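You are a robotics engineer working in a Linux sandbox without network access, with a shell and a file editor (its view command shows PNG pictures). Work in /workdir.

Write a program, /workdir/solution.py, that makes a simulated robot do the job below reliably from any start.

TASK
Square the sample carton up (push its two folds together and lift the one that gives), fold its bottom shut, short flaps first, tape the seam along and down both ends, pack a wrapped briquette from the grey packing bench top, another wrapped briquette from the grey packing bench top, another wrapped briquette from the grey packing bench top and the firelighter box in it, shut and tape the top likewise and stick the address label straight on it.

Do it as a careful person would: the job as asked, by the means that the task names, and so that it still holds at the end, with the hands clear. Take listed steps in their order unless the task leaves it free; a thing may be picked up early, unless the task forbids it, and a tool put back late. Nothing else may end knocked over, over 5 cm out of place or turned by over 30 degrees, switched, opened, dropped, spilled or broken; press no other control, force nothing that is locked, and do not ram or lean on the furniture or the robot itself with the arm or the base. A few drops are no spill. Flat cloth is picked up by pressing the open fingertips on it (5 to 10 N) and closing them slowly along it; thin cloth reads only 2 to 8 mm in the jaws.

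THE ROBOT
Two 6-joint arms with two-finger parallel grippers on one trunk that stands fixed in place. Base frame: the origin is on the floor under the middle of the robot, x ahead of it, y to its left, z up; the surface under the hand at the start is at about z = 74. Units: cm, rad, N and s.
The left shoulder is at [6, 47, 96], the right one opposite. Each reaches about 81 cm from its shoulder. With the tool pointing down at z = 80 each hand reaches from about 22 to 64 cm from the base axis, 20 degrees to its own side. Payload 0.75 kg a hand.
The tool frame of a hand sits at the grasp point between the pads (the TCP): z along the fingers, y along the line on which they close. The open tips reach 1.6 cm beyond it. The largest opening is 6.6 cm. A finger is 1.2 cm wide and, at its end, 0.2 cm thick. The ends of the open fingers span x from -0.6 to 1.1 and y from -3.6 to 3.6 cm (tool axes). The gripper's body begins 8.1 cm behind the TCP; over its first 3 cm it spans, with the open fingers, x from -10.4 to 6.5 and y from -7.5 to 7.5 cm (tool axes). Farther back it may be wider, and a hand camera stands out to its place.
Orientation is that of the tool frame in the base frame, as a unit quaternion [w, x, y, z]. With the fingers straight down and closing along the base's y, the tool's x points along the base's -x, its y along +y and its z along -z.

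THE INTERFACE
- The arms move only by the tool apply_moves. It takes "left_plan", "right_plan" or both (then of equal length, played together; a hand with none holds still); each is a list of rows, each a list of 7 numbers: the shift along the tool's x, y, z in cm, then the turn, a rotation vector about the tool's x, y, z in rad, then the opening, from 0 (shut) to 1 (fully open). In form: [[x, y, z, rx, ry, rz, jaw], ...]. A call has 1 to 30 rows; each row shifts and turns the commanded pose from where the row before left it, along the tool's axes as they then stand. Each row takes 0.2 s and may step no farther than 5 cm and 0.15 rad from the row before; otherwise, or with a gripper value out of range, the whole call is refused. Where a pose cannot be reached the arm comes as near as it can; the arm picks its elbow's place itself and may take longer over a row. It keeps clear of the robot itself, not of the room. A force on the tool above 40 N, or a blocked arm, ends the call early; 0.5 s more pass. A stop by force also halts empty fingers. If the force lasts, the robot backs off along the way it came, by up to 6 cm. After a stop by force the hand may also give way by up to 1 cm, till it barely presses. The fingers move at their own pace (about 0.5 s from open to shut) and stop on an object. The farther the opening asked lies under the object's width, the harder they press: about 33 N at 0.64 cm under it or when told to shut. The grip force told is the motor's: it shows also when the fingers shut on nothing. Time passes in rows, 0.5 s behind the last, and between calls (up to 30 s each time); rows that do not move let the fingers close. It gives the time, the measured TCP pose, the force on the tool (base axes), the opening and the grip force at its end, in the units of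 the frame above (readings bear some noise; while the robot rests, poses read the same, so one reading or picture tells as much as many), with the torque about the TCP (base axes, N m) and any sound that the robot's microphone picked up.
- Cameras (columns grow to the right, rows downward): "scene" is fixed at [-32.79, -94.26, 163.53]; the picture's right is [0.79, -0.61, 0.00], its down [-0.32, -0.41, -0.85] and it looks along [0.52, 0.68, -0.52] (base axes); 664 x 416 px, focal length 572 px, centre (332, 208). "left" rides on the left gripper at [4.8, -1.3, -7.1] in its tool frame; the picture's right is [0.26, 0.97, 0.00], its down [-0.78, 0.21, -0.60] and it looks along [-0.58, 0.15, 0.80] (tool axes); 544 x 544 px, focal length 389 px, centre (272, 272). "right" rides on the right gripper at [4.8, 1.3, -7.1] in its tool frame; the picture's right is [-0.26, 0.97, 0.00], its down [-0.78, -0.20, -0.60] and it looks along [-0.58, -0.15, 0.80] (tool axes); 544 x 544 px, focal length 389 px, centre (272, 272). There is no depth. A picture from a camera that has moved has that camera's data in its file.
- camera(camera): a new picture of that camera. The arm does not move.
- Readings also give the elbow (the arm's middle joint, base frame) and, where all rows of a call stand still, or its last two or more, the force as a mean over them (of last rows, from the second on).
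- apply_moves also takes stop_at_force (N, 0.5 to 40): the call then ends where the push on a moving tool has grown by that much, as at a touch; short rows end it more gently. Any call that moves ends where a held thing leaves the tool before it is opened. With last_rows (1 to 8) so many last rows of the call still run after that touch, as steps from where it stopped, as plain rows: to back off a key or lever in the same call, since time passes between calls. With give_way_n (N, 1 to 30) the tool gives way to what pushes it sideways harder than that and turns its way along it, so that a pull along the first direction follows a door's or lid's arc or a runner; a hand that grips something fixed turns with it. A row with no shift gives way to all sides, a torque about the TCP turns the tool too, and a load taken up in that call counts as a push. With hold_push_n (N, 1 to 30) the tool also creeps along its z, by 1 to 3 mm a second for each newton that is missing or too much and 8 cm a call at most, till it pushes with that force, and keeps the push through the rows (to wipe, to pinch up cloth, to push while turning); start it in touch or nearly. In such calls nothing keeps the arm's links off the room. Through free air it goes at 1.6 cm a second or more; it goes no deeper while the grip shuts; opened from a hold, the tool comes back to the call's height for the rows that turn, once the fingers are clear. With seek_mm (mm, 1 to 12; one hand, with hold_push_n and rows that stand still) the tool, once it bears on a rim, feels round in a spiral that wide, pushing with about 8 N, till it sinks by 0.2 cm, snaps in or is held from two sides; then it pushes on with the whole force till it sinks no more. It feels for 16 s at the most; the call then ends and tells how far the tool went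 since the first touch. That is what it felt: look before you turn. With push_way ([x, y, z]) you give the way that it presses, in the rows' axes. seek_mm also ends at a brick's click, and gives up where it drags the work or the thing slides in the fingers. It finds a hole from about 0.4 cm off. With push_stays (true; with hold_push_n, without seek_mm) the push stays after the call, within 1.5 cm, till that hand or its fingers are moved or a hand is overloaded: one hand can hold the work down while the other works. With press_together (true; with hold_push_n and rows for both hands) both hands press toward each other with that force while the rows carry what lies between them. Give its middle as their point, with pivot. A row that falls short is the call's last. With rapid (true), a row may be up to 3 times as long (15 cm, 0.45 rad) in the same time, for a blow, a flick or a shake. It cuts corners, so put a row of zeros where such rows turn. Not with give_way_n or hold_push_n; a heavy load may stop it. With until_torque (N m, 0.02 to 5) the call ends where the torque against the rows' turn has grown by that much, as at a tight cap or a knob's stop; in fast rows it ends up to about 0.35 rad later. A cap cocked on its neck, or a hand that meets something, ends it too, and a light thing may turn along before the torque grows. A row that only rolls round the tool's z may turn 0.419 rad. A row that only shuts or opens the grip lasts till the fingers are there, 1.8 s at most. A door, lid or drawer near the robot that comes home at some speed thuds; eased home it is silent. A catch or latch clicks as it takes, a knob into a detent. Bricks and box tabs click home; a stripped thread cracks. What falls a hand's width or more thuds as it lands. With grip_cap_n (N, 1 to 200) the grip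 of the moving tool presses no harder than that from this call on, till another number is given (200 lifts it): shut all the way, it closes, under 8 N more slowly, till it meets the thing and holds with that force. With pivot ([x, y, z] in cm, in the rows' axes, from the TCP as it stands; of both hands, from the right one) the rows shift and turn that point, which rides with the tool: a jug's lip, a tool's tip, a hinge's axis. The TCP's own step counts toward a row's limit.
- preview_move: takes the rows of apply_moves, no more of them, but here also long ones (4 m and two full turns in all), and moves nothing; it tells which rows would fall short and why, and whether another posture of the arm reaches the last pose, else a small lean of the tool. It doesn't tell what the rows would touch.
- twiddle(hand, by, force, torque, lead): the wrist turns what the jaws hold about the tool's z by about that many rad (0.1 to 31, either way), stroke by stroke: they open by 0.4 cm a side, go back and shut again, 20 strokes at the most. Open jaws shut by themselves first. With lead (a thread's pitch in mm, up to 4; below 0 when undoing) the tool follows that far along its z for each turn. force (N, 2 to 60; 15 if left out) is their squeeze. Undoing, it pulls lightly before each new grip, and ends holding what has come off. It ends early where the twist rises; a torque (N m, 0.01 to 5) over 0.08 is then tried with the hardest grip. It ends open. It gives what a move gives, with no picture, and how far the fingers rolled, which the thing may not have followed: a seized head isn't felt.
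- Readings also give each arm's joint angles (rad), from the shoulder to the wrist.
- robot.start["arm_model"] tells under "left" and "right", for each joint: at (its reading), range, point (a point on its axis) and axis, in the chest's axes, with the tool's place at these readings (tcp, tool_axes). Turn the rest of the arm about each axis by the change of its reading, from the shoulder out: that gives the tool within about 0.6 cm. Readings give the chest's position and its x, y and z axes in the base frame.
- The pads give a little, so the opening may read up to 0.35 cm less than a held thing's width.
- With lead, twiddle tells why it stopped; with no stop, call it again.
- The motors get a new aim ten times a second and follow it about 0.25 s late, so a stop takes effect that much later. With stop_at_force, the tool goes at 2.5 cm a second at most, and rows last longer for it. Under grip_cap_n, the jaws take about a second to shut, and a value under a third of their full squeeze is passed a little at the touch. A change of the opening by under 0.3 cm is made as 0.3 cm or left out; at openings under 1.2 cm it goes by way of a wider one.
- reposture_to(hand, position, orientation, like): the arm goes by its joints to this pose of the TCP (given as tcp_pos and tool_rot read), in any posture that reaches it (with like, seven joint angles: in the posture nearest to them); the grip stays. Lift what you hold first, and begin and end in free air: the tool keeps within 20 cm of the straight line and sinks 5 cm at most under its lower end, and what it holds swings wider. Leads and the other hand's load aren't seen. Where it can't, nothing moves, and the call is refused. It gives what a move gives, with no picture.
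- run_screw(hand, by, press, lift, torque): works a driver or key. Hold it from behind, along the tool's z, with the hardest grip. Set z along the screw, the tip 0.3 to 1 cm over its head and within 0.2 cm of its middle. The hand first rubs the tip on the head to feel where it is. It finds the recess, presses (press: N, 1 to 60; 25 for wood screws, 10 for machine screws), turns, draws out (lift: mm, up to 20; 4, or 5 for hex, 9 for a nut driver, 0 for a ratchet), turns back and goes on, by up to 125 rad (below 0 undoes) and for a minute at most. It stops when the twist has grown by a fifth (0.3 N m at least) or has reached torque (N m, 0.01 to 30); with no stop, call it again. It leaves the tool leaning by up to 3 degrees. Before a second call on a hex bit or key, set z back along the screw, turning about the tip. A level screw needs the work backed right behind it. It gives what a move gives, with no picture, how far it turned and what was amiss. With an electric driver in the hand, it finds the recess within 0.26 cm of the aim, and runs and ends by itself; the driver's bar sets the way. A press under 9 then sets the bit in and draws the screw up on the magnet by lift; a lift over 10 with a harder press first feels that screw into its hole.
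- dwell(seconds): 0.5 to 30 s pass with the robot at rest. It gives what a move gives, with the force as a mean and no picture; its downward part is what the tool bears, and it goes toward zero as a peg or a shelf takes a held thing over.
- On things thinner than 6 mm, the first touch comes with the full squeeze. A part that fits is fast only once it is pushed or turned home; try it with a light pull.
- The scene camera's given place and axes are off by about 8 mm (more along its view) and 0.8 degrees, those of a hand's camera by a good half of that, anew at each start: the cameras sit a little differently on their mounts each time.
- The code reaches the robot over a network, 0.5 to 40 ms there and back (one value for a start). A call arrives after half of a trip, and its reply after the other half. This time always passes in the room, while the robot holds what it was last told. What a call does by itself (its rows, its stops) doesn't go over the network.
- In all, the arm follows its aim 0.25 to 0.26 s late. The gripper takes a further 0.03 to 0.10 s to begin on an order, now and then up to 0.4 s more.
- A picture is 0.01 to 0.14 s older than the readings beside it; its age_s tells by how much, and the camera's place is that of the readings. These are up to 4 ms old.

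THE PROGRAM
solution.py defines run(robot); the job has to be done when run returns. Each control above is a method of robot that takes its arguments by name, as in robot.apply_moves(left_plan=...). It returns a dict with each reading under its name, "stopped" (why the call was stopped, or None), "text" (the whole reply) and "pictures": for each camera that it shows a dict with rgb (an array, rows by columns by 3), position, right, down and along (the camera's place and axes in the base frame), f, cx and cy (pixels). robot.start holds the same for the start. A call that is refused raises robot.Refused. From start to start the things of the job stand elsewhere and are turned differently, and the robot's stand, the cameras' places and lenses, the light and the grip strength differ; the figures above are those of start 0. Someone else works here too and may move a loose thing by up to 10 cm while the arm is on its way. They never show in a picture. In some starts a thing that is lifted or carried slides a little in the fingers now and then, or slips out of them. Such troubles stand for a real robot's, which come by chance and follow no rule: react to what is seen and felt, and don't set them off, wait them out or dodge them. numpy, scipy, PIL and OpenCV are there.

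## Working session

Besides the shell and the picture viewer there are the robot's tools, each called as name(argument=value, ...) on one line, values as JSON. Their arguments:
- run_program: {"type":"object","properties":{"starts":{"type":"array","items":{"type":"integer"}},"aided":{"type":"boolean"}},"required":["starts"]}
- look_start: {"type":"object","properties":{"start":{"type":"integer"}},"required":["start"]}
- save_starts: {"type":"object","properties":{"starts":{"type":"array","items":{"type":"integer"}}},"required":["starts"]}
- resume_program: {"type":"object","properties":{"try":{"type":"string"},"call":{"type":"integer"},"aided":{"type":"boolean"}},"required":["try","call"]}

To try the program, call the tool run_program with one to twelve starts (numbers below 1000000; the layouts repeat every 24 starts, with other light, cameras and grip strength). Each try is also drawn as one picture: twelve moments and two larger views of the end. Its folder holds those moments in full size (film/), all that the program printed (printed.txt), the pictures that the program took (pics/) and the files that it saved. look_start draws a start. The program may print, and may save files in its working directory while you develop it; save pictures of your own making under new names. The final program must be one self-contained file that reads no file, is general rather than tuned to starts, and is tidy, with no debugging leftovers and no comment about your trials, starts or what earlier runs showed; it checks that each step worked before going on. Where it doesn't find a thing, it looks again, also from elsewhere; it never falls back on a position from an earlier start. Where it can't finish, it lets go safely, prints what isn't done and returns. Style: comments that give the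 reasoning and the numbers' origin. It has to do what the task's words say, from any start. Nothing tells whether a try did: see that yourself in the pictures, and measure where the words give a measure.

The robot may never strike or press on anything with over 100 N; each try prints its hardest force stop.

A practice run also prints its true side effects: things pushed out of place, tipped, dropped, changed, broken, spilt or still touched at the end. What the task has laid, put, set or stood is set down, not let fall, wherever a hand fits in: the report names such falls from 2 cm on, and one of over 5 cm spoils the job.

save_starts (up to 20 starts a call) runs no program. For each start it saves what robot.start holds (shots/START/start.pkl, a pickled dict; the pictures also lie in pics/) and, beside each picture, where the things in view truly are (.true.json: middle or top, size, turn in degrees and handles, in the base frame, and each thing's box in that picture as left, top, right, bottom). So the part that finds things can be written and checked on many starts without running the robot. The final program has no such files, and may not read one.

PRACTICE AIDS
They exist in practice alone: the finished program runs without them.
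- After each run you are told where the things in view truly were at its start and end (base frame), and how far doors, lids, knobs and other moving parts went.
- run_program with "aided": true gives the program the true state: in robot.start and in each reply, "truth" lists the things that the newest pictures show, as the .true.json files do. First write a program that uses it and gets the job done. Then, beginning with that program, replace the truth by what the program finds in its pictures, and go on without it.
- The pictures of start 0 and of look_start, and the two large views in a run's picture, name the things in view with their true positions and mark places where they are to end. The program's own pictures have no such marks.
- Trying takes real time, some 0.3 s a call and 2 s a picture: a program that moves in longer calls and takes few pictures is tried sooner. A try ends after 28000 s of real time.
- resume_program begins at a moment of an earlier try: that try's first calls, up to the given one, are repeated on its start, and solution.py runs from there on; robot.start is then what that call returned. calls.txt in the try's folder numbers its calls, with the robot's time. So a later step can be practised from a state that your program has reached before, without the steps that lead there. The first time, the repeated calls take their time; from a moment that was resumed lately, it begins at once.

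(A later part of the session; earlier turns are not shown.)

run_program(starts=[214,215,216,217,218,219,220,221,222,223,224,225])

```text
start 214: the program ran to its end; ended at 1732 s after 723 calls; force stops 0; side effects: none; picture: runs/108_start214/film.png
truly, at the start (base frame, cm): wrapped briquette middle [27.0, 3.5, 75.9], turned 0.0 degrees; sample carton inside top [30.0, 36.5, 81.8], turned -90.0 degrees; wrapped briquette middle [27.0, -3.9, 75.9], turned 2.0 degrees; wrapped briquette middle [27.0, -11.3, 75.9], turned 4.0 degrees; firelighter box middle [38.6, -18.4, 75.5], turned -83.0 degrees; address label middle [44.5, 0.5, 81.5], turned -90.0 degrees; label feeder middle [47.1, 0.5, 77.7], turned -90.0 degrees; sample carton left top flap middle [43.0, 40.0, 74.8], turned to 0.0 degrees (shut 90.0, open 0.0); sample carton left wall middle [34.5, 40.0, 74.8], turned to 2.0 degrees (shut 90.0, open 0.0); sample carton front top flap middle [43.4, 36.5, 74.2], turned to 0.0 degrees (shut 90.0, open 0.0); sample carton back top flap middle [43.4, 21.5, 75.1], turned to 0.0 degrees (shut 90.0, open 0.0); sample carton back wall middle [34.5, 21.5, 75.1], turned to 178.0 degrees (shut 90.0, open 0.0); sample carton right wall middle [34.5, 18.0, 74.4], turned to 2.0 degrees (shut 90.0, open 0.0); sample carton left bottom flap middle [26.0, 40.0, 74.8], turned to 0.0 degrees (shut 90.0, open 0.0); sample carton front bottom flap middle [25.6, 36.5, 74.2], turned to 0.0 degrees (shut 90.0, open 0.0); sample carton right top flap middle [43.0, 18.0, 74.4], turned to -0.0 degrees (shut 90.0, open 0.0)
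truly, at the end (base frame, cm): address label middle [32.4, 25.3, 84.5], turned -20.0 degrees; sample carton back top flap middle [31.4, 26.0, 84.3], turned to 90.1 degrees (shut 90.0, open 0.0); sample carton front top flap middle [38.7, 23.6, 84.3], turned to 90.2 degrees (shut 90.0, open 0.0); sample carton left wall middle [39.1, 35.2, 79.2], turned to 88.6 degrees (shut 90.0, open 0.0); sample carton back wall middle [27.8, 27.4, 79.2], turned to 91.4 degrees (shut 90.0, open 0.0); sample carton right top flap middle [32.4, 17.9, 83.9], turned to 89.9 degrees (shut 90.0, open 0.0); grate middle [39.0, -43.2, 74.8], turned 0.0 degrees; narrow clay tile middle [51.9, -45.5, 79.0], turned -90.0 degrees; narrow clay tile middle [55.3, -45.5, 79.0], turned -90.0 degrees; ash pan middle [39.7, -58.0, 75.8], turned -90.0 degrees; red tape gun middle [36.0, 61.6, 76.9], turned 10.0 degrees; sample carton right wall middle [31.1, 14.3, 79.2], turned to 88.6 degrees (shut 90.0, open 0.0); wide clay tile middle [58.7, -45.5, 79.0], turned -90.0 degrees; slotted block middle [57.0, -45.5, 75.3], turned -90.0 degrees; wide clay tile middle [62.1, -45.5, 79.0], turned -90.0 degrees
truly, parts that move: sample carton left top flap turns from 90 (shut) to 0 (open) degrees: 0 at the start, 0 to 139.5 on the way, 89.9 at the end; sample carton left wall turns from 90 (shut) to 0 (open) degrees: 2 at the start, 2 to 135 on the way, 88.6 at the end; sample carton front top flap turns from 90 (shut) to 0 (open) degrees: 0 at the start, -77.5 to 90.3 on the way, 90.2 at the end; sample carton back top flap turns from 90 (shut) to 0 (open) degrees: 0 at the start, -2.2 to 90.3 on the way, 90.1 at the end; sample carton back wall turns from 90 (shut) to 0 (open) degrees: 178 at the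 start, 45 to 178 on the way, 91.4 at the end; sample carton right wall turns from 90 (shut) to 0 (open) degrees: 2 at the start, 2 to 135 on the way, 88.6 at the end; sample carton left bottom flap turns from 90 (shut) to 0 (open) degrees: 0 at the start, 0 to 172 on the way, 89.7 at the end; sample carton front bottom flap turns from 90 (shut) to 0 (open) degrees: 0 at the start, -1.5 to 90.5 on the way, 90 at the end
The carton is packed, taped and labelled.

start 215: the program ran to its end; ended at 1813 s after 764 calls; force stops 0; side effects: none; picture: runs/108_start215/film.png
truly, at the start (base frame, cm): wrapped briquette middle [31.9, -9.2, 75.9], turned -177.0 degrees; sample carton inside top [30.0, 31.5, 81.8], turned -90.0 degrees; wrapped briquette middle [27.0, -16.3, 75.9], turned 4.0 degrees; wrapped briquette middle [27.0, -1.5, 75.9], turned 0.0 degrees; firelighter box middle [44.0, -23.6, 75.5], turned 160.0 degrees; address label middle [44.5, -4.5, 81.5], turned -90.0 degrees; label feeder middle [47.1, -4.5, 77.7], turned -90.0 degrees; sample carton right wall middle [34.5, 13.0, 74.4], turned to 2.0 degrees (shut 90.0, open 0.0); sample carton right top flap middle [43.0, 13.0, 74.4], turned to -0.0 degrees (shut 90.0, open 0.0); sample carton left wall middle [34.5, 35.0, 74.8], turned to 2.0 degrees (shut 90.0, open 0.0); sample carton back wall middle [34.5, 16.5, 75.1], turned to 178.0 degrees (shut 90.0, open 0.0); sample carton left top flap middle [43.0, 35.0, 74.8], turned to 0.0 degrees (shut 90.0, open 0.0); sample carton front top flap middle [43.4, 31.5, 74.2], turned to 0.0 degrees (shut 90.0, open 0.0); sample carton left bottom flap middle [26.0, 35.0, 74.8], turned to 0.0 degrees (shut 90.0, open 0.0);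 sample carton back top flap middle [43.4, 16.5, 75.1], turned to 0.0 degrees (shut 90.0, open 0.0); sample carton back bottom flap middle [25.6, 16.5, 75.1], turned to 0.0 degrees (shut 90.0, open 0.0)
truly, at the end (base frame, cm): address label middle [33.6, 23.2, 84.5], turned -27.0 degrees; sample carton back top flap middle [32.3, 23.8, 84.3], turned to 90.1 degrees (shut 90.0, open 0.0); sample carton front top flap middle [39.3, 20.6, 84.3], turned to 90.2 degrees (shut 90.0, open 0.0); sample carton back wall middle [28.9, 25.6, 79.2], turned to 91.3 degrees (shut 90.0, open 0.0); sample carton right top flap middle [32.4, 15.7, 83.9], turned to 89.9 degrees (shut 90.0, open 0.0); grate middle [39.0, -48.2, 74.8], turned 0.0 degrees; red tape gun middle [36.4, 56.2, 76.9], turned 2.0 degrees; narrow clay tile middle [51.9, -50.5, 79.0], turned -90.0 degrees; narrow clay tile middle [55.3, -50.5, 79.0], turned -90.0 degrees; wide clay tile middle [58.7, -50.5, 79.0], turned -90.0 degrees; sample carton right wall middle [30.7, 12.2, 79.2], turned to 88.7 degrees (shut 90.0, open 0.0); ash pan middle [39.7, -63.0, 75.8], turned -90.0 degrees; slotted block middle [57.0, -50.5, 75.3], turned -90.0 degrees; wide clay tile middle [62.1, -50.5, 79.0], turned -90.0 degrees
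truly, parts that move: sample carton right wall turns from 90 (shut) to 0 (open) degrees: 2 at the start, 2 to 135 on the way, 88.7 at the end; sample carton right top flap turns from 90 (shut) to 0 (open) degrees: -0 at the start, -0 to 134 on the way, 89.9 at the end; sample carton left wall turns from 90 (shut) to 0 (open) degrees: 2 at the start, 2 to 135 on the way, 88.7 at the end; sample carton back wall turns from 90 (shut) to 0 (open) degrees: 178 at the start, 45 to 178 on the way, 91.3 at the end; sample carton left top flap turns from 90 (shut) to 0 (open) degrees: 0 at the start, 0 to 138.6 on the way, 89.9 at the end; sample carton front top flap turns from 90 (shut) to 0 (open) degrees: 0 at the start, -77.9 to 90.3 on the way, 90.2 at the end; sample carton left bottom flap turns from 90 (shut) to 0 (open) degrees: 0 at the start, 0 to 172 on the way, 89.7 at the end; sample carton back top flap turns from 90 (shut) to 0 (open) degrees: 0 at the start, -2 to 90.3 on the way, 90.1 at the end
Trying to pack the firelighter box: the firelighter box is no longer where it was.
The carton is packed, taped and labelled.

start 216: the program ran to its end; ended at 1873 s after 785 calls; force stops 0; side effects: none; picture: runs/108_start216/film.png
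truly, at the start (base frame, cm): sample carton middle [37.6, 44.9, 74.2], turned -61.0 degrees; wrapped briquette middle [32.6, -2.4, 75.9], turned -4.0 degrees; sample carton inside top [33.7, 42.7, 81.8], turned -61.0 degrees; wrapped briquette middle [33.3, 13.9, 75.9], turned -12.0 degrees; wrapped briquette middle [37.5, 5.4, 75.9], turned -2.0 degrees; firelighter box middle [48.7, -9.0, 75.5], turned 163.0 degrees; address label middle [54.8, 13.0, 81.5], turned -128.0 degrees; sample carton left bottom flap middle [28.5, 43.8, 74.8], turned to 0.0 degrees (shut 90.0, open 0.0); sample carton left wall middle [35.9, 47.9, 74.8], turned to 2.0 degrees (shut 90.0, open 0.0); sample carton front bottom flap middle [29.9, 40.6, 74.2], turned to 0.0 degrees (shut 90.0, open 0.0); sample carton left top flap middle [43.4, 52.1, 74.8], turned to 0.0 degrees (shut 90.0, open 0.0); sample carton back bottom flap middle [37.1, 27.4, 75.1], turned to 0.0 degrees (shut 90.0, open 0.0); sample carton front top flap middle [45.4, 49.2, 74.2], turned to 0.0 degrees (shut 90.0, open 0.0); label feeder middle [56.8, 11.4, 77.7], turned -128.0 degrees; sample carton back wall middle [44.9, 31.8, 75.1], turned to 178.0 degrees (shut 90.0, open 0.0); sample carton back top flap middle [52.7, 36.1, 75.1], turned to 0.0 degrees (shut 90.0, open 0.0)
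truly, at the end (base frame, cm): address label middle [37.8, 37.1, 84.5], turned -28.0 degrees; sample carton back top flap middle [36.6, 37.4, 84.3], turned to 90.1 degrees (shut 90.0, open 0.0); sample carton right top flap middle [36.6, 29.3, 83.9], turned to 89.9 degrees (shut 90.0, open 0.0); sample carton front top flap middle [43.6, 34.1, 84.3], turned to 90.2 degrees (shut 90.0, open 0.0); sample carton back wall middle [33.3, 39.2, 79.2], turned to 91.3 degrees (shut 90.0, open 0.0); sample carton left wall middle [45.3, 45.7, 79.2], turned to 88.7 degrees (shut 90.0, open 0.0); sample carton right wall middle [34.9, 25.9, 79.2], turned to 88.7 degrees (shut 90.0, open 0.0); grate middle [49.0, -33.2, 74.8], turned 0.0 degrees; ash pan middle [49.7, -48.0, 75.8], turned -90.0 degrees; narrow clay tile middle [61.9, -35.5, 79.0], turned -90.0 degrees
truly, parts that move: sample carton left bottom flap turns from 90 (shut) to 0 (open) degrees: 0 at the start, 0 to 172 on the way, 89.7 at the end; sample carton left wall turns from 90 (shut) to 0 (open) degrees: 2 at the start, 2 to 135 on the way, 88.7 at the end; sample carton front bottom flap turns from 90 (shut) to 0 (open) degrees: 0 at the start, 0 to 90.6 on the way, 90 at the end; sample carton left top flap turns from 90 (shut) to 0 (open) degrees: 0 at the start, 0 to 139.9 on the way, 89.9 at the end; sample carton back bottom flap turns from 90 (shut) to 0 (open) degrees: 0 at the start, 0 to 90.6 on the way, 90 at the end; sample carton front top flap turns from 90 (shut) to 0 (open) degrees: 0 at the start, -76.8 to 90.3 on the way, 90.2 at the end; sample carton back wall turns from 90 (shut) to 0 (open) degrees: 178 at the start, 45 to 178 on the way, 91.3 at the end; sample carton back top flap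 turns from 90 (shut) to 0 (open) degrees: 0 at the start, -0.5 to 90.3 on the way, 90.1 at the end
The carton is packed, taped and labelled.

start 217: the program ran to its end; ended at 1750 s after 750 calls; force stops 0; side effects: none; picture: runs/108_start217/film.png
truly, at the start (base frame, cm): wrapped briquette middle [33.4, -3.9, 75.9], turned 9.0 degrees; sample carton inside top [35.1, 31.1, 81.8], turned -129.0 degrees; wrapped briquette middle [26.4, -24.0, 75.9], turned -24.0 degrees; wrapped briquette middle [28.3, -13.4, 75.9], turned 15.0 degrees; firelighter box middle [46.8, -29.1, 75.5], turned -163.0 degrees; address label middle [46.7, -6.7, 81.5], turned -77.0 degrees; sample carton back top flap middle [36.1, 11.1, 75.1], turned to 0.0 degrees (shut 90.0, open 0.0); sample carton back wall middle [29.2, 16.6, 75.1], turned to 178.0 degrees (shut 90.0, open 0.0); sample carton front top flap middle [45.5, 22.8, 74.2], turned to 0.0 degrees (shut 90.0, open 0.0); label feeder middle [49.2, -6.1, 77.7], turned -77.0 degrees; sample carton left top flap middle [47.4, 25.8, 74.8], turned to 0.0 degrees (shut 90.0, open 0.0); sample carton left wall middle [40.7, 31.1, 74.8], turned to 2.0 degrees (shut 90.0, open 0.0); sample carton back bottom flap middle [22.2, 22.2, 75.1], turned to 0.0 degrees (shut 90.0, open 0.0); sample carton front bottom flap middle [31.6, 33.9, 74.2], turned to 0.0 degrees (shut 90.0, open 0.0); sample carton left bottom flap middle [34.1, 36.4, 74.8], turned to 0.0 degrees (shut 90.0, open 0.0); carton leaflet middle [70.9, 18.2, 87.3], turned -94.0 degrees
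truly, at the end (base frame, cm): sample carton middle [43.8, 16.7, 79.2], turned -116.0 degrees; wrapped briquette middle [40.8, 26.9, 76.6], turned -26.0 degrees; address label middle [34.4, 20.8, 84.5], turned -27.0 degrees; sample carton left top flap middle [40.2, 26.5, 83.9], turned to 89.9 degrees (shut 90.0, open 0.0); sample carton back top flap middle [33.3, 21.5, 84.3], turned to 90.1 degrees (shut 90.0, open 0.0); sample carton left wall middle [41.8, 30.0, 79.2], turned to 89.0 degrees (shut 90.0, open 0.0); sample carton front top flap middle [40.4, 18.3, 84.3], turned to 90.2 degrees (shut 90.0, open 0.0); sample carton back wall middle [29.9, 23.2, 79.2], turned to 91.0 degrees (shut 90.0, open 0.0); sample carton right top flap middle [33.6, 13.4, 83.9], turned to 89.9 degrees (shut 90.0, open 0.0); grate middle [39.0, -53.2, 74.8], turned 0.0 degrees; narrow clay tile middle [51.9, -55.5, 79.0], turned -90.0 degrees; red tape gun middle [47.4, 55.6, 76.9], turned 30.0 degrees; narrow clay tile middle [55.3, -55.5, 79.0], turned -90.0 degrees; wide clay tile middle [58.7, -55.5, 79.0], turned -90.0 degrees; sample carton right wall middle [31.9, 9.9, 79.2], turned to 89.0 degrees (shut 90.0, open 0.0)
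truly, parts that move: sample carton back top flap turns from 90 (shut) to 0 (open) degrees: 0 at the start, -1.9 to 90.3 on the way, 90.1 at the end; sample carton back wall turns from 90 (shut) to 0 (open) degrees: 178 at the start, 45 to 178 on the way, 91 at the end; sample carton front top flap turns from 90 (shut) to 0 (open) degrees: 0 at the start, -78.7 to 90.3 on the way, 90.2 at the end; sample carton left top flap turns from 90 (shut) to 0 (open) degrees: 0 at the start, 0 to 138.4 on the way, 89.9 at the end; sample carton left wall turns from 90 (shut) to 0 (open) degrees: 2 at the start, 2 to 135 on the way, 89 at the end; sample carton back bottom flap turns from 90 (shut) to 0 (open) degrees: 0 at the start, -1.5 to 90.6 on the way, 90 at the end; sample carton front bottom flap turns from 90 (shut) to 0 (open) degrees: 0 at the start, -1.5 to 90.6 on the way, 90 at the end; sample carton left bottom flap turns from 90 (shut) to 0 (open) degrees: 0 at the start, 0 to 172 on the way, 89.7 at the end
The carton is packed, taped and labelled.

start 218: the program ran to its end; ended at 1809 s after 768 calls; force stops 0; side effects: none; picture: runs/108_start218/film.png
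truly, at the start (base frame, cm): wrapped briquette middle [34.4, -29.9, 75.9], turned -69.0 degrees; sample carton inside top [38.1, 24.9, 81.8], turned -125.0 degrees; wrapped briquette middle [27.1, -6.3, 75.9], turned -9.0 degrees; wrapped briquette middle [29.2, -13.7, 75.9], turned 6.0 degrees; firelighter box middle [48.7, -27.7, 75.5], turned -171.0 degrees; address label middle [44.1, -13.2, 81.5], turned -82.0 degrees; sample carton back wall middle [33.2, 10.1, 75.1], turned to 178.0 degrees (shut 90.0, open 0.0); sample carton left wall middle [43.8, 25.2, 74.8], turned to 2.0 degrees (shut 90.0, open 0.0); sample carton front bottom flap middle [34.5, 27.5, 74.2], turned to 0.0 degrees (shut 90.0, open 0.0); sample carton back bottom flap middle [25.9, 15.2, 75.1], turned to 0.0 degrees (shut 90.0, open 0.0); sample carton left bottom flap middle [36.8, 30.1, 74.8], turned to 0.0 degrees (shut 90.0, open 0.0); sample carton front top flap middle [49.0, 17.3, 74.2], turned to 0.0 degrees (shut 90.0, open 0.0); sample carton left top flap middle [50.7, 20.4, 74.8], turned to 0.0 degrees (shut 90.0, open 0.0); sample carton back top flap middle [40.4, 5.0, 75.1], turned to 0.0 degrees (shut 90.0, open 0.0); label feeder middle [46.6, -12.8, 77.7], turned -82.0 degrees; sample carton right top flap middle [38.1, 2.3, 74.4], turned to -0.0 degrees (shut 90.0, open 0.0)
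truly, at the end (base frame, cm): sample carton left top flap middle [40.0, 27.5, 83.9], turned to 89.9 degrees (shut 90.0, open 0.0); sample carton back top flap middle [33.2, 22.5, 84.3], turned to 90.0 degrees (shut 90.0, open 0.0); sample carton left wall middle [41.7, 30.9, 79.2], turned to 88.9 degrees (shut 90.0, open 0.0); sample carton front top flap middle [40.3, 19.3, 84.3], turned to 90.2 degrees (shut 90.0, open 0.0); sample carton back wall middle [29.8, 24.2, 79.2], turned to 91.1 degrees (shut 90.0, open 0.0); sample carton right top flap middle [33.4, 14.3, 83.9], turned to 89.9 degrees (shut 90.0, open 0.0); grate middle [39.0, -53.2, 74.8], turned 0.0 degrees; narrow clay tile middle [51.9, -55.5, 79.0], turned -90.0 degrees; red tape gun middle [45.5, 55.5, 76.9], turned 32.0 degrees; narrow clay tile middle [55.3, -55.5, 79.0], turned -90.0 degrees; wide clay tile middle [58.7, -55.5, 79.0], turned -90.0 degrees; label feeder middle [46.6, -12.8, 77.7], turned -82.0 degrees
truly, parts that move: sample carton back wall turns from 90 (shut) to 0 (open) degrees: 178 at the start, 45 to 178 on the way, 91.1 at the end; sample carton left wall turns from 90 (shut) to 0 (open) degrees: 2 at the start, 2 to 135 on the way, 88.9 at the end; sample carton front bottom flap turns from 90 (shut) to 0 (open) degrees: 0 at the start, -1.5 to 90.5 on the way, 90 at the end; sample carton back bottom flap turns from 90 (shut) to 0 (open) degrees: 0 at the start, -1.5 to 90.5 on the way, 90 at the end; sample carton left bottom flap turns from 90 (shut) to 0 (open) degrees: 0 at the start, 0 to 172 on the way, 89.7 at the end; sample carton front top flap turns from 90 (shut) to 0 (open) degrees: 0 at the start, -77.8 to 90.3 on the way, 90.2 at the end; sample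 carton left top flap turns from 90 (shut) to 0 (open) degrees: 0 at the start, 0 to 137.9 on the way, 89.9 at the end; sample carton back top flap turns from 90 (shut) to 0 (open) degrees: 0 at the start, -2.3 to 90.3 on the way, 90 at the end
Trying to pack the firelighter box: the firelighter box is no longer where it was.
The carton is packed, taped and labelled.

start 219: the program ran to its end; ended at 602 s after 297 calls; force stops 0; side effects: none; picture: runs/108_start219/film.png
truly, at the start (base frame, cm): wrapped briquette middle [29.9, -13.8, 75.9], turned -15.0 degrees; sample carton inside top [34.6, 29.6, 81.8], turned -78.0 degrees; wrapped briquette middle [27.6, -25.0, 75.9], turned -136.0 degrees; wrapped briquette middle [26.5, -3.2, 75.9], turned -23.0 degrees; firelighter box middle [40.0, -24.5, 75.5], turned -141.0 degrees; address label middle [47.0, -10.4, 81.5], turned -53.0 degrees; sample carton back bottom flap middle [33.5, 14.0, 75.1], turned to 0.0 degrees (shut 90.0, open 0.0); sample carton back wall middle [42.2, 15.9, 75.1], turned to 178.0 degrees (shut 90.0, open 0.0); sample carton right bottom flap middle [34.6, 10.6, 74.4], turned to -0.0 degrees (shut 90.0, open 0.0); sample carton right wall middle [42.9, 12.4, 74.4], turned to 2.0 degrees (shut 90.0, open 0.0); sample carton front bottom flap middle [30.3, 28.6, 74.2], turned to 0.0 degrees (shut 90.0, open 0.0); label feeder middle [49.1, -8.8, 77.7], turned -53.0 degrees; sample carton back top flap middle [50.8, 17.8, 75.1], turned to 0.0 degrees (shut 90.0, open 0.0); sample carton left bottom flap middle [29.9, 32.1, 74.8], turned to 0.0 degrees (shut 90.0, open 0.0); sample carton left wall middle [38.2, 34.0, 74.8], turned to 2.0 degrees (shut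 90.0, open 0.0); sample carton right top flap middle [51.2, 14.3, 74.4], turned to -0.0 degrees (shut 90.0, open 0.0)
truly, at the end (base frame, cm): sample carton middle [32.5, 22.7, 89.5], turned -107.0 degrees; wrapped briquette middle [29.9, -33.8, 75.9], turned 30.0 degrees; sample carton inside top [36.8, 21.5, 81.9], turned -107.0 degrees; wrapped briquette middle [27.6, -25.0, 75.9], turned -136.0 degrees; wrapped briquette middle [29.9, -13.8, 75.9], turned -15.0 degrees; firelighter box middle [40.0, -24.5, 75.5], turned -141.0 degrees; address label middle [47.0, -10.4, 81.5], turned -53.0 degrees; sample carton front top flap middle [24.0, 25.3, 89.5], turned to -0.2 degrees (shut 90.0, open 0.0); sample carton left top flap middle [27.5, 35.6, 81.8], turned to -0.0 degrees (shut 90.0, open 0.0); sample carton left wall middle [35.7, 33.1, 81.8], turned to 87.4 degrees (shut 90.0, open 0.0); sample carton front bottom flap middle [41.1, 20.2, 89.5], turned to 0.5 degrees (shut 90.0, open 0.0); sample carton left bottom flap middle [38.7, 28.3, 82.0], turned to 95.6 degrees (shut 90.0, open 0.0); red tape gun middle [38.7, 53.1, 76.9], turned 11.0 degrees; sample carton right bottom flap middle [34.4, 14.1, 81.7], turned to 96.3 degrees (shut 90.0, open 0.0); grate middle [39.0, -53.2, 74.8], turned 0.0 degrees; narrow clay tile middle [51.9, -55.5, 79.0], turned -90.0 degrees
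truly, parts that move: sample carton back bottom flap turns from 90 (shut) to 0 (open) degrees: 0 at the start, -1.4 to 0.1 on the way, 0 at the end; sample carton back wall turns from 90 (shut) to 0 (open) degrees: 178 at the start, 45 to 178 on the way, 92.6 at the end; sample carton right bottom flap turns from 90 (shut) to 0 (open) degrees: -0 at the start, -0 to 172 on the way, 96.3 at the end; sample carton right wall turns from 90 (shut) to 0 (open) degrees: 2 at the start, 2 to 135 on the way, 87.4 at the end; sample carton front bottom flap turns from 90 (shut) to 0 (open) degrees: 0 at the start, -0.2 to 0.9 on the way, 0.5 at the end; sample carton back top flap turns from 90 (shut) to 0 (open) degrees: 0 at the start, 0 to 2.6 on the way, 0.9 at the end; sample carton left bottom flap turns from 90 (shut) to 0 (open) degrees: 0 at the start, 0 to 172 on the way, 95.6 at the end; sample carton left wall turns from 90 (shut) to 0 (open) degrees: 2 at the start, 2 to 135 on the way, 87.4 at the end
Trying to fold the bottom's short flaps: a short flap has stayed up.
Trying to fold the bottom's long flaps: the carton is not to be made out.
Trying to fold the bottom's long flaps: the carton is not to be made out.
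Trying to fold the bottom's long flaps: the carton is not to be made out.
Trying to fold the bottom's long flaps: the carton is not to be made out.
Trying to fold the bottom's long flaps: the carton is not to be made out.
Not done: fold the bottom's long flaps; tack the bottom shut; tape the bottom; turn the carton over and open its top; pack the first briquette; pack the second briquette; pack the third briquette; pack the firelighter box; fold the top's short flaps; fold the top's long flaps; tack the top shut; tape the top; stick the label on; have it straight.

start 220: the program ran to its end; ended at 1779 s after 753 calls; force stops 0; side effects: none; picture: runs/108_start220/film.png
truly, at the start (base frame, cm): wrapped briquette middle [30.6, -28.8, 75.9], turned -1.0 degrees; sample carton inside top [36.2, 27.3, 81.8], turned -119.0 degrees; wrapped briquette middle [30.7, -13.9, 75.9], turned -124.0 degrees; wrapped briquette middle [28.6, -36.3, 75.9], turned 19.0 degrees; firelighter box middle [53.0, -23.4, 75.5], turned -9.0 degrees; address label middle [44.7, -10.5, 81.5], turned -96.0 degrees; sample carton back wall middle [32.7, 12.0, 75.1], turned to 178.0 degrees (shut 90.0, open 0.0); sample carton right wall middle [31.0, 8.9, 74.4], turned to 2.0 degrees (shut 90.0, open 0.0); sample carton back top flap middle [40.4, 7.7, 75.1], turned to 0.0 degrees (shut 90.0, open 0.0); sample carton right top flap middle [38.4, 4.8, 74.4], turned to -0.0 degrees (shut 90.0, open 0.0); sample carton back bottom flap middle [25.0, 16.4, 75.1], turned to 0.0 degrees (shut 90.0, open 0.0); label feeder middle [47.3, -10.8, 77.7], turned -96.0 degrees; sample carton front top flap middle [47.8, 20.7, 74.2], turned to 0.0 degrees (shut 90.0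, open 0.0); sample carton left wall middle [41.8, 28.1, 74.8], turned to 2.0 degrees (shut 90.0, open 0.0); sample carton front bottom flap middle [32.3, 29.4, 74.2], turned to 0.0 degrees (shut 90.0, open 0.0); sample carton left top flap middle [49.2, 24.0, 74.8], turned to 0.0 degrees (shut 90.0, open 0.0)
truly, at the end (base frame, cm): sample carton middle [43.4, 17.3, 79.2], turned -115.0 degrees; address label middle [33.6, 22.1, 84.5], turned -24.0 degrees; sample carton back top flap middle [32.9, 22.1, 84.3], turned to 90.0 degrees (shut 90.0, open 0.0); sample carton left wall middle [41.1, 30.7, 79.2], turned to 89.9 degrees (shut 90.0, open 0.0); sample carton front top flap middle [39.9, 18.9, 84.3], turned to 90.2 degrees (shut 90.0, open 0.0); sample carton back wall middle [29.5, 23.8, 79.2], turned to 90.1 degrees (shut 90.0, open 0.0); red tape gun middle [34.7, 51.8, 76.9], turned 15.0 degrees; sample carton right top flap middle [33.3, 13.8, 83.9], turned to 89.9 degrees (shut 90.0, open 0.0); grate middle [39.0, -58.2, 74.8], turned 0.0 degrees; narrow clay tile middle [51.9, -60.5, 79.0], turned -90.0 degrees; sample carton right wall middle [31.7, 10.4, 79.2], turned to 89.9 degrees (shut 90.0, open 0.0); narrow clay tile middle [55.3, -60.5, 79.0], turned -90.0 degrees
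truly, parts that move: sample carton back wall turns from 90 (shut) to 0 (open) degrees: 178 at the start, 45 to 178 on the way, 90.1 at the end; sample carton right wall turns from 90 (shut) to 0 (open) degrees: 2 at the start, 2 to 135 on the way, 89.9 at the end; sample carton back top flap turns from 90 (shut) to 0 (open) degrees: 0 at the start, -2 to 90.3 on the way, 90 at the end; sample carton right top flap turns from 90 (shut) to 0 (open) degrees: -0 at the start, -0 to 137.2 on the way, 89.9 at the end; sample carton back bottom flap turns from 90 (shut) to 0 (open) degrees: 0 at the start, -1.5 to 90.5 on the way, 90 at the end; sample carton front top flap turns from 90 (shut) to 0 (open) degrees: 0 at the start, -76.7 to 90.3 on the way, 90.2 at the end; sample carton left wall turns from 90 (shut) to 0 (open) degrees: 2 at the start, 2 to 135 on the way, 89.9 at the end; sample carton front bottom flap turns from 90 (shut) to 0 (open) degrees: 0 at the start, -1.5 to 90.5 on the way, 90 at the end
The carton is packed, taped and labelled.

start 221: the program ran to its end; ended at 1956 s after 831 calls; force stops 0; side effects: none; picture: runs/108_start221/film.png
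truly, at the start (base frame, cm): wrapped briquette middle [40.6, -33.5, 75.9], turned -116.0 degrees; sample carton inside top [26.9, 27.9, 81.8], turned -77.0 degrees; wrapped briquette middle [30.6, -17.7, 75.9], turned -5.0 degrees; wrapped briquette middle [26.8, -2.2, 75.9], turned 12.0 degrees; firelighter box middle [43.0, -22.2, 75.5], turned 2.0 degrees; address label middle [45.1, -7.6, 81.5], turned -107.0 degrees; label feeder middle [47.6, -8.3, 77.7], turned -107.0 degrees; sample carton back wall middle [34.5, 14.2, 75.1], turned to 178.0 degrees (shut 90.0, open 0.0); sample carton back top flap middle [43.1, 16.1, 75.1], turned to 0.0 degrees (shut 90.0, open 0.0); sample carton right wall middle [35.2, 10.8, 74.4], turned to 2.0 degrees (shut 90.0, open 0.0); sample carton right top flap middle [43.5, 12.6, 74.4], turned to -0.0 degrees (shut 90.0, open 0.0); sample carton back bottom flap middle [25.8, 12.3, 75.1], turned to 0.0 degrees (shut 90.0, open 0.0); sample carton front top flap middle [39.9, 30.8, 74.2], turned to 0.0 degrees (shut 90.0, open 0.0); sample carton left wall middle [30.4, 32.3, 74.8], turned to 2.0 degrees (shut 90.0, open 0.0); sample carton left top flap middle [38.7, 34.1, 74.8], turned to 0.0 degrees (shut 90.0, open 0.0); sample carton front bottom flap middle [22.5, 26.9, 74.2], turned to 0.0 degrees (shut 90.0, open 0.0)
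truly, at the end (base frame, cm): sample carton middle [42.8, 18.0, 79.2], turned -114.0 degrees; address label middle [32.9, 21.8, 84.5], turned -24.0 degrees; sample carton left top flap middle [38.9, 27.8, 83.9], turned to 89.9 degrees (shut 90.0, open 0.0); sample carton back top flap middle [32.3, 22.7, 84.3], turned to 90.2 degrees (shut 90.0, open 0.0); sample carton left wall middle [40.4, 31.3, 79.2], turned to 89.4 degrees (shut 90.0, open 0.0); sample carton front top flap middle [39.4, 19.6, 84.3], turned to 90.2 degrees (shut 90.0, open 0.0); sample carton back wall middle [28.8, 24.3, 79.2], turned to 90.6 degrees (shut 90.0, open 0.0); sample carton right top flap middle [32.7, 14.4, 83.9], turned to 89.9 degrees (shut 90.0, open 0.0); grate middle [39.0, -53.2, 74.8], turned 0.0 degrees; narrow clay tile middle [51.9, -55.5, 79.0], turned -90.0 degrees; red tape gun middle [44.2, 54.9, 76.9], turned 24.0 degrees; narrow clay tile middle [55.3, -55.5, 79.0], turned -90.0 degrees; sample carton right wall middle [31.2, 11.0, 79.2], turned to 89.4 degrees (shut 90.0, open 0.0); wide clay tile middle [58.7, -55.5, 79.0], turned -90.0 degrees
truly, parts that move: sample carton back wall turns from 90 (shut) to 0 (open) degrees: 178 at the start, 45 to 178 on the way, 90.6 at the end; sample carton back top flap turns from 90 (shut) to 0 (open) degrees: 0 at the start, -1.9 to 90.3 on the way, 90.2 at the end; sample carton right wall turns from 90 (shut) to 0 (open) degrees: 2 at the start, 2 to 135 on the way, 89.4 at the end; sample carton right top flap turns from 90 (shut) to 0 (open) degrees: -0 at the start, -0 to 138.3 on the way, 89.9 at the end; sample carton back bottom flap turns from 90 (shut) to 0 (open) degrees: 0 at the start, -1.5 to 90.7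 on the way, 90 at the end; sample carton front top flap turns from 90 (shut) to 0 (open) degrees: 0 at the start, -78.4 to 90.3 on the way, 90.2 at the end; sample carton left wall turns from 90 (shut) to 0 (open) degrees: 2 at the start, 2 to 135 on the way, 89.4 at the end; sample carton left top flap turns from 90 (shut) to 0 (open) degrees: 0 at the start, 0 to 137.2 on the way, 89.9 at the end
Trying to tack the bottom shut: the tape gun has turned in the fingers.
Trying to tape the bottom: the tape gun has turned in the fingers.
The carton is packed, taped and labelled.

start 222: the program ran to its end; ended at 1779 s after 761 calls; force stops 0; side effects: none; picture: runs/108_start222/film.png
truly, at the start (base frame, cm): wrapped briquette middle [26.7, -7.5, 75.9], turned -23.0 degrees; sample carton inside top [24.1, 17.2, 81.8], turned -53.0 degrees; wrapped briquette middle [34.6, -29.3, 75.9], turned 175.0 degrees; wrapped briquette middle [26.5, -17.8, 75.9], turned 23.0 degrees; firelighter box middle [37.7, -38.4, 75.5], turned 110.0 degrees; address label middle [46.8, -18.2, 81.5], turned -103.0 degrees; sample carton back wall middle [36.6, 7.8, 75.1], turned to 178.0 degrees (shut 90.0, open 0.0); sample carton back bottom flap middle [29.5, 2.5, 75.1], turned to 0.0 degrees (shut 90.0, open 0.0); sample carton back top flap middle [43.8, 13.1, 75.1], turned to 0.0 degrees (shut 90.0, open 0.0); label feeder middle [49.4, -18.8, 77.7], turned -103.0 degrees; sample carton front bottom flap middle [20.6, 14.6, 74.2], turned to 0.0 degrees (shut 90.0, open 0.0); sample carton left wall middle [25.6, 22.7, 74.8], turned to 2.0 degrees (shut 90.0, open 0.0); sample carton front top flap middle [34.8, 25.2, 74.2], turned to 0.0 degrees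 (shut 90.0, open 0.0); sample carton left bottom flap middle [18.8, 17.6, 74.8], turned to 0.0 degrees (shut 90.0, open 0.0); sample carton left top flap middle [32.4, 27.8, 74.8], turned to 0.0 degrees (shut 90.0, open 0.0); carton leaflet middle [70.9, 3.4, 87.3], turned -91.0 degrees
truly, at the end (base frame, cm): sample carton middle [42.4, 16.1, 79.2], turned -109.0 degrees; address label middle [32.5, 19.3, 84.5], turned -19.0 degrees; sample carton left top flap middle [37.6, 25.5, 83.9], turned to 90.0 degrees (shut 90.0, open 0.0); sample carton back top flap middle [31.4, 19.8, 84.3], turned to 90.2 degrees (shut 90.0, open 0.0); sample carton left wall middle [38.8, 29.1, 79.2], turned to 89.2 degrees (shut 90.0, open 0.0); sample carton front top flap middle [38.8, 17.4, 84.3], turned to 90.3 degrees (shut 90.0, open 0.0); red tape gun middle [41.4, 45.5, 76.9], turned 22.0 degrees; sample carton back wall middle [27.8, 21.0, 79.2], turned to 90.8 degrees (shut 90.0, open 0.0); sample carton right top flap middle [32.6, 11.6, 83.9], turned to 90.0 degrees (shut 90.0, open 0.0); label feeder middle [49.4, -18.8, 77.7], turned -103.0 degrees; grate middle [39.0, -63.2, 74.8], turned 0.0 degrees; narrow clay tile middle [51.9, -65.5, 79.0], turned -90.0 degrees; sample carton right wall middle [31.4, 8.0, 79.2], turned to 89.2 degrees (shut 90.0, open 0.0)
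truly, parts that move: sample carton back wall turns from 90 (shut) to 0 (open) degrees: 178 at the start, 45 to 178 on the way, 90.8 at the end; sample carton back bottom flap turns from 90 (shut) to 0 (open) degrees: 0 at the start, -0.9 to 90.5 on the way, 90 at the end; sample carton back top flap turns from 90 (shut) to 0 (open) degrees: 0 at the start, -2 to 90.3 on the way, 90.2 at the end; sample carton front bottom flap turns from 90 (shut) to 0 (open) degrees: 0 at the start, -1.4 to 90.5 on the way, 90 at the end; sample carton left wall turns from 90 (shut) to 0 (open) degrees: 2 at the start, 2 to 135 on the way, 89.2 at the end; sample carton front top flap turns from 90 (shut) to 0 (open) degrees: 0 at the start, -78.1 to 90.3 on the way, 90.3 at the end; sample carton left bottom flap turns from 90 (shut) to 0 (open) degrees: 0 at the start, 0 to 172 on the way, 89.7 at the end; sample carton left top flap turns from 90 (shut) to 0 (open) degrees: 0 at the start, 0 to 137.6 on the way, 90 at the end
The carton is packed, taped and labelled.

start 223: the simulator could not run this start; take another

start 224: the simulator could not run this start; take another

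start 225: the program ran to its end; ended at 1845 s after 780 calls; force stops 0; side effects: none; picture: runs/108_start225/film.png
truly, at the start (base frame, cm): sample carton middle [26.8, 32.3, 74.2], turned -71.0 degrees; wrapped briquette middle [28.2, -12.6, 75.9], turned 0.0 degrees; sample carton inside top [22.6, 30.9, 81.8], turned -71.0 degrees; wrapped briquette middle [28.1, -23.2, 75.9], turned 48.0 degrees; wrapped briquette middle [34.5, 1.2, 75.9], turned -118.0 degrees; firelighter box middle [53.9, -10.3, 75.5], turned 106.0 degrees; address label middle [45.7, 3.8, 81.5], turned -70.0 degrees; sample carton front top flap middle [35.2, 35.3, 74.2], turned to 0.0 degrees (shut 90.0, open 0.0); sample carton back top flap middle [40.1, 21.1, 75.1], turned to 0.0 degrees (shut 90.0, open 0.0); sample carton left top flap middle [33.6, 38.4, 74.8], turned to 0.0 degrees (shut 90.0, open 0.0); label feeder middle [48.2, 4.6, 77.7], turned -70.0 degrees; sample carton right top flap middle [40.9, 17.7, 74.4], turned to -0.0 degrees (shut 90.0, open 0.0); sample carton back wall middle [31.7, 18.2, 75.1], turned to 178.0 degrees (shut 90.0, open 0.0); sample carton left wall middle [25.6, 35.6, 74.8], turned to 2.0 degrees (shut 90.0, open 0.0); sample carton right wall middle [32.9, 14.8, 74.4], turned to 2.0 degrees (shut 90.0, open 0.0); sample carton back bottom flap middle [23.3, 15.3, 75.1], turned to 0.0 degrees (shut 90.0, open 0.0)
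truly, at the end (base frame, cm): address label middle [30.2, 27.9, 84.5], turned -20.0 degrees; sample carton left top flap middle [35.5, 33.7, 83.9], turned to 89.9 degrees (shut 90.0, open 0.0); sample carton back top flap middle [29.3, 28.2, 84.3], turned to 90.0 degrees (shut 90.0, open 0.0); sample carton front top flap middle [36.6, 25.4, 84.3], turned to 90.3 degrees (shut 90.0, open 0.0); sample carton left wall middle [36.8, 37.3, 79.2], turned to 90.3 degrees (shut 90.0, open 0.0); sample carton back wall middle [25.8, 29.5, 79.2], turned to 89.7 degrees (shut 90.0, open 0.0); grate middle [39.0, -43.2, 74.8], turned 0.0 degrees; narrow clay tile middle [51.9, -45.5, 79.0], turned -90.0 degrees; narrow clay tile middle [55.3, -45.5, 79.0], turned -90.0 degrees; ash pan middle [39.8, -58.0, 75.8], turned -90.0 degrees; wide clay tile middle [58.7, -45.5, 79.0], turned -90.0 degrees; red tape gun middle [36.6, 64.6, 76.9], turned -8.0 degrees; slotted block middle [57.0, -45.5, 75.3], turned -90.0 degrees; wide clay tile middle [62.1, -45.5, 79.0], turned -90.0 degrees
truly, parts that move: sample carton front top flap turns from 90 (shut) to 0 (open) degrees: 0 at the start, -76.5 to 90.3 on the way, 90.3 at the end; sample carton back top flap turns from 90 (shut) to 0 (open) degrees: 0 at the start, -1.9 to 90.3 on the way, 90 at the end; sample carton left top flap turns from 90 (shut) to 0 (open) degrees: 0 at the start, 0 to 133.8 on the way, 89.9 at the end; sample carton right top flap turns from 90 (shut) to 0 (open) degrees: -0 at the start, -0 to 140.5 on the way, 89.9 at the end; sample carton back wall turns from 90 (shut) to 0 (open) degrees: 178 at the start, 45 to 178 on the way, 89.7 at the end; sample carton left wall turns from 90 (shut) to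 0 (open) degrees: 2 at the start, 2 to 135 on the way, 90.3 at the end; sample carton right wall turns from 90 (shut) to 0 (open) degrees: 2 at the start, 2 to 135 on the way, 90.3 at the end; sample carton back bottom flap turns from 90 (shut) to 0 (open) degrees: 0 at the start, -1.5 to 90.5 on the way, 90 at the end
Trying to tack the bottom shut: stopped in row 20 (left hand): the held thing left the tool; the commanded pose is now the measured one.
The carton is packed, taped and labelled.
```

```bash
cd /workdir; cp solution.py tmp/final_108.py; cp -r src2 tmp/src2_108; ls runs/108_start219; ls runs/108_start219/pics | wc -l; sed -n 60,175p runs/108_start219/calls.txt | cut -c1-110 | tr '\n' ';' | cut -c1-5000
```

```text
calls.txt
film
film.png
pics
printed.txt
solution.py
140
60 107.2 s camera;61 113.8 s apply_moves;62 115.3 s apply_moves;63 116.4 s dwell;64 116.4 s camera;65 123.0 s apply_moves;66 127.0 s apply_moves;67 128.0 s dwell;68 128.0 s camera;69 130.4 s apply_moves;70 131.5 s dwell;71 131.5 s camera;72 141.2 s apply_moves;73 142.3 s dwell;74 142.3 s camera;75 148.5 s apply_moves;76 149.6 s dwell;77 149.6 s camera;78 155.9 s apply_moves;79 156.9 s dwell;80 156.9 s camera;81 160.8 s apply_moves;82 161.9 s dwell;83 161.9 s camera;84 164.1 s apply_moves;85 166.0 s apply_moves;86 168.2 s apply_moves;87 171.8 s apply_moves;88 173.9 s apply_moves;89 176.3 s apply_moves;90 177.7 s apply_moves;91 180.5 s apply_moves;92 184.3 s apply_moves;93 190.1 s apply_moves;94 193.2 s apply_moves;95 197.0 s apply_moves;96 198.0 s dwell;97 198.1 s camera;98 200.7 s apply_moves;99 201.7 s dwell;100 201.7 s camera;101 204.0 s apply_moves;102 205.1 s dwell;103 205.1 s camera;104 206.1 s apply_moves;105 207.1 s dwell;106 207.2 s camera;107 210.4 s apply_moves;108 214.6 s apply_moves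;109 221.2 s apply_moves;110 227.8 s apply_moves;111 231.6 s apply_moves;112 238.2 s apply_moves;113 238.9 s apply_moves;114 242.4 s apply_moves;115 243.4 s dwell;116 243.4 s camera;117 246.6 s apply_moves;118 247.7 s dwell;119 247.7 s camera;120 249.7 s apply_moves;121 250.8 s dwell;122 250.8 s camera;123 251.8 s apply_moves;124 252.8 s dwell;125 252.8 s camera;126 253.9 s reposture_to;127 254.7 s reposture_to;128 257.6 s apply_moves;129 263.1 s apply_moves;130 269.7 s apply_moves;131 271.6 s apply_moves;132 276.5 s apply_moves;133 277.5 s dwell;134 277.6 s camera;135 281.4 s apply_moves;136 282.4 s dwell;137 282.5 s camera;138 289.8 s apply_moves;139 296.4 s apply_moves;140 299.6 s apply_moves;141 306.2 s apply_moves;142 308.6 s apply_moves;143 313.3 s apply_moves;144 314.4 s dwell;145 314.4 s camera;146 320.0 s apply_moves;147 321.0 s dwell;148 321.1 s camera;149 322.4 s reposture_to;150 323.2 s reposture_to;151 324.6 s apply_moves;152 325.6 s dwell;153 325.6 s camera;154 326.8 s apply_moves;155 327.9 s dwell;156 327.9 s camera;157 329.3 s reposture_to;158 330.0 s reposture_to;159 333.2 s apply_moves;160 336.6 s apply_moves;161 342.0 s apply_moves;162 345.6 s apply_moves;163 346.6 s dwell;164 346.6 s camera;165 349.6 s apply_moves;166 350.7 s dwell;167 350.7 s camera;168 358.2 s apply_moves;169 363.8 s apply_moves;170 370.4 s apply_moves;171 372.7 s apply_moves;172 378.4 s apply_moves;173 379.4 s dwell;174 379.4 s camera;175 385.2 s apply_moves;
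```

View /workdir/runs/108_start219/film.png

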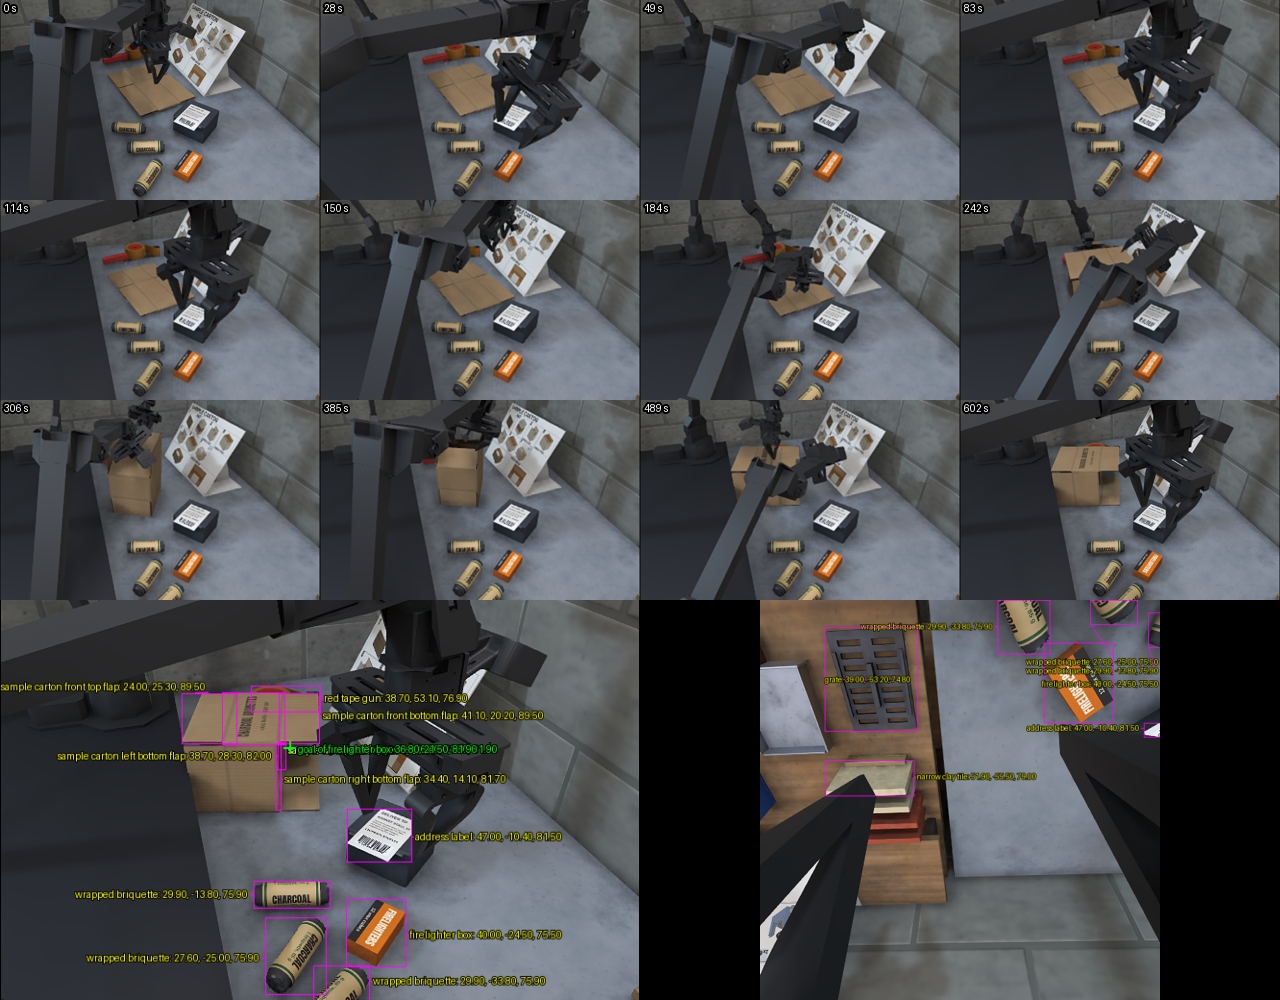

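```bash
cd /workdir && sed -n 175,235p runs/108_start219/calls.txt | cut -c1-110 | tr '\n' ';'; ls runs/108_start219/pics | grep png | tr '\n' ' '; cat tmp/sh.py
```

```text
175 385.2 s apply_moves;176 386.3 s dwell;177 386.3 s camera;178 389.4 s apply_moves;179 395.0 s apply_moves;180 396.6 s dwell;181 401.3 s apply_moves;182 404.5 s apply_moves;183 407.1 s apply_moves;184 412.4 s apply_moves;185 413.9 s dwell;186 418.7 s apply_moves;187 421.5 s apply_moves;188 424.6 s apply_moves;189 425.7 s dwell;190 425.7 s camera;191 428.3 s apply_moves;192 429.3 s dwell;193 429.4 s camera;194 433.7 s apply_moves;195 434.7 s dwell;196 434.8 s camera;197 436.8 s apply_moves;198 437.8 s dwell;199 437.8 s camera;200 442.7 s apply_moves;201 443.5 s reposture_to;202 444.7 s apply_moves;203 450.0 s apply_moves;204 451.3 s apply_moves;205 452.2 s apply_moves;206 453.2 s apply_moves;207 454.1 s apply_moves;208 455.1 s apply_moves;209 456.1 s apply_moves;210 457.1 s apply_moves;211 458.1 s apply_moves;212 459.0 s apply_moves;213 460.0 s apply_moves;214 460.9 s apply_moves;215 461.9 s apply_moves;216 462.9 s apply_moves;217 463.7 s apply_moves;218 489.2 s dwell;219 492.2 s apply_moves;220 493.5 s apply_moves;221 496.7 s apply_moves;222 497.8 s dwell;223 497.8 s camera;224 503.0 s apply_moves;225 504.0 s dwell;226 504.0 s camera;227 508.2 s apply_moves;228 509.3 s dwell;229 509.3 s camera;230 511.4 s apply_moves;231 512.4 s dwell;232 512.5 s camera;233 515.1 s reposture_to;234 515.9 s reposture_to;235 518.7 s apply_moves;000_left.png 000_right.png 000_scene.png 007_left.png 010_left.png 014_left.png 019_right.png 022_right.png 026_right.png 031_right.png 035_right.png 039_right.png 043_right.png 049_right.png 052_right.png 057_right.png 063_left.png 066_left.png 071_left.png 075_left.png 080_left.png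 085_left.png 089_left.png 093_right.png 097_left.png 100_right.png 104_right.png 121_right.png 124_left.png 127_right.png 130_left.png 143_right.png 146_left.png 149_right.png 152_left.png 163_right.png 166_left.png 176_right.png 179_left.png 185_right.png 188_left.png 197_right.png 200_left.png 208_right.png 212_left.png 226_right.png 230_left.png 233_right.png 236_left.png 262_right.png 265_left.png 268_right.png 271_left.png 277_right.png 280_left.png 283_right.png 286_left.png 291_right.png 294_left.png 298_right.png 301_left.png 306_right.png 309_left.png 312_right.png 315_left.png 321_right.png 324_left.png 327_right.png 330_left.png 335_left.png import sys,glob,cv2,numpy as np
# sh.py run:start cols scale names...
r,s=sys.argv[1].split(':');d=glob.glob(f'/workdir/runs/{int(r):03d}_start{s}')[0];c=int(sys.argv[2]);k=float(sys.argv[3])
fs=[]
for a in sys.argv[4:]:
    if '-' in a:
        lo,hi=map(int,a.split('-'));fs+=[f for f in sorted(glob.glob(d+'/pics/*.png')) if lo<=int(f.split('/')[-1].split('_')[0])<=hi]
    else: fs+=glob.glob(d+f'/pics/{int(a):03d}_*.png')
ims=[]
for f in fs:
    im=cv2.resize(cv2.imread(f),(int(544*k),int(544*k)),interpolation=cv2.INTER_AREA);cv2.putText(im,f.split('/')[-1][:-4],(4,14),0,.5,(0,255,255));ims.append(im)
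while len(ims)%c: ims.append(0*ims[0])
cv2.imwrite('/workdir/tmp/a.png',np.vstack([np.hstack(ims[i:i+c]) for i in range(0,len(ims),c)]))
```

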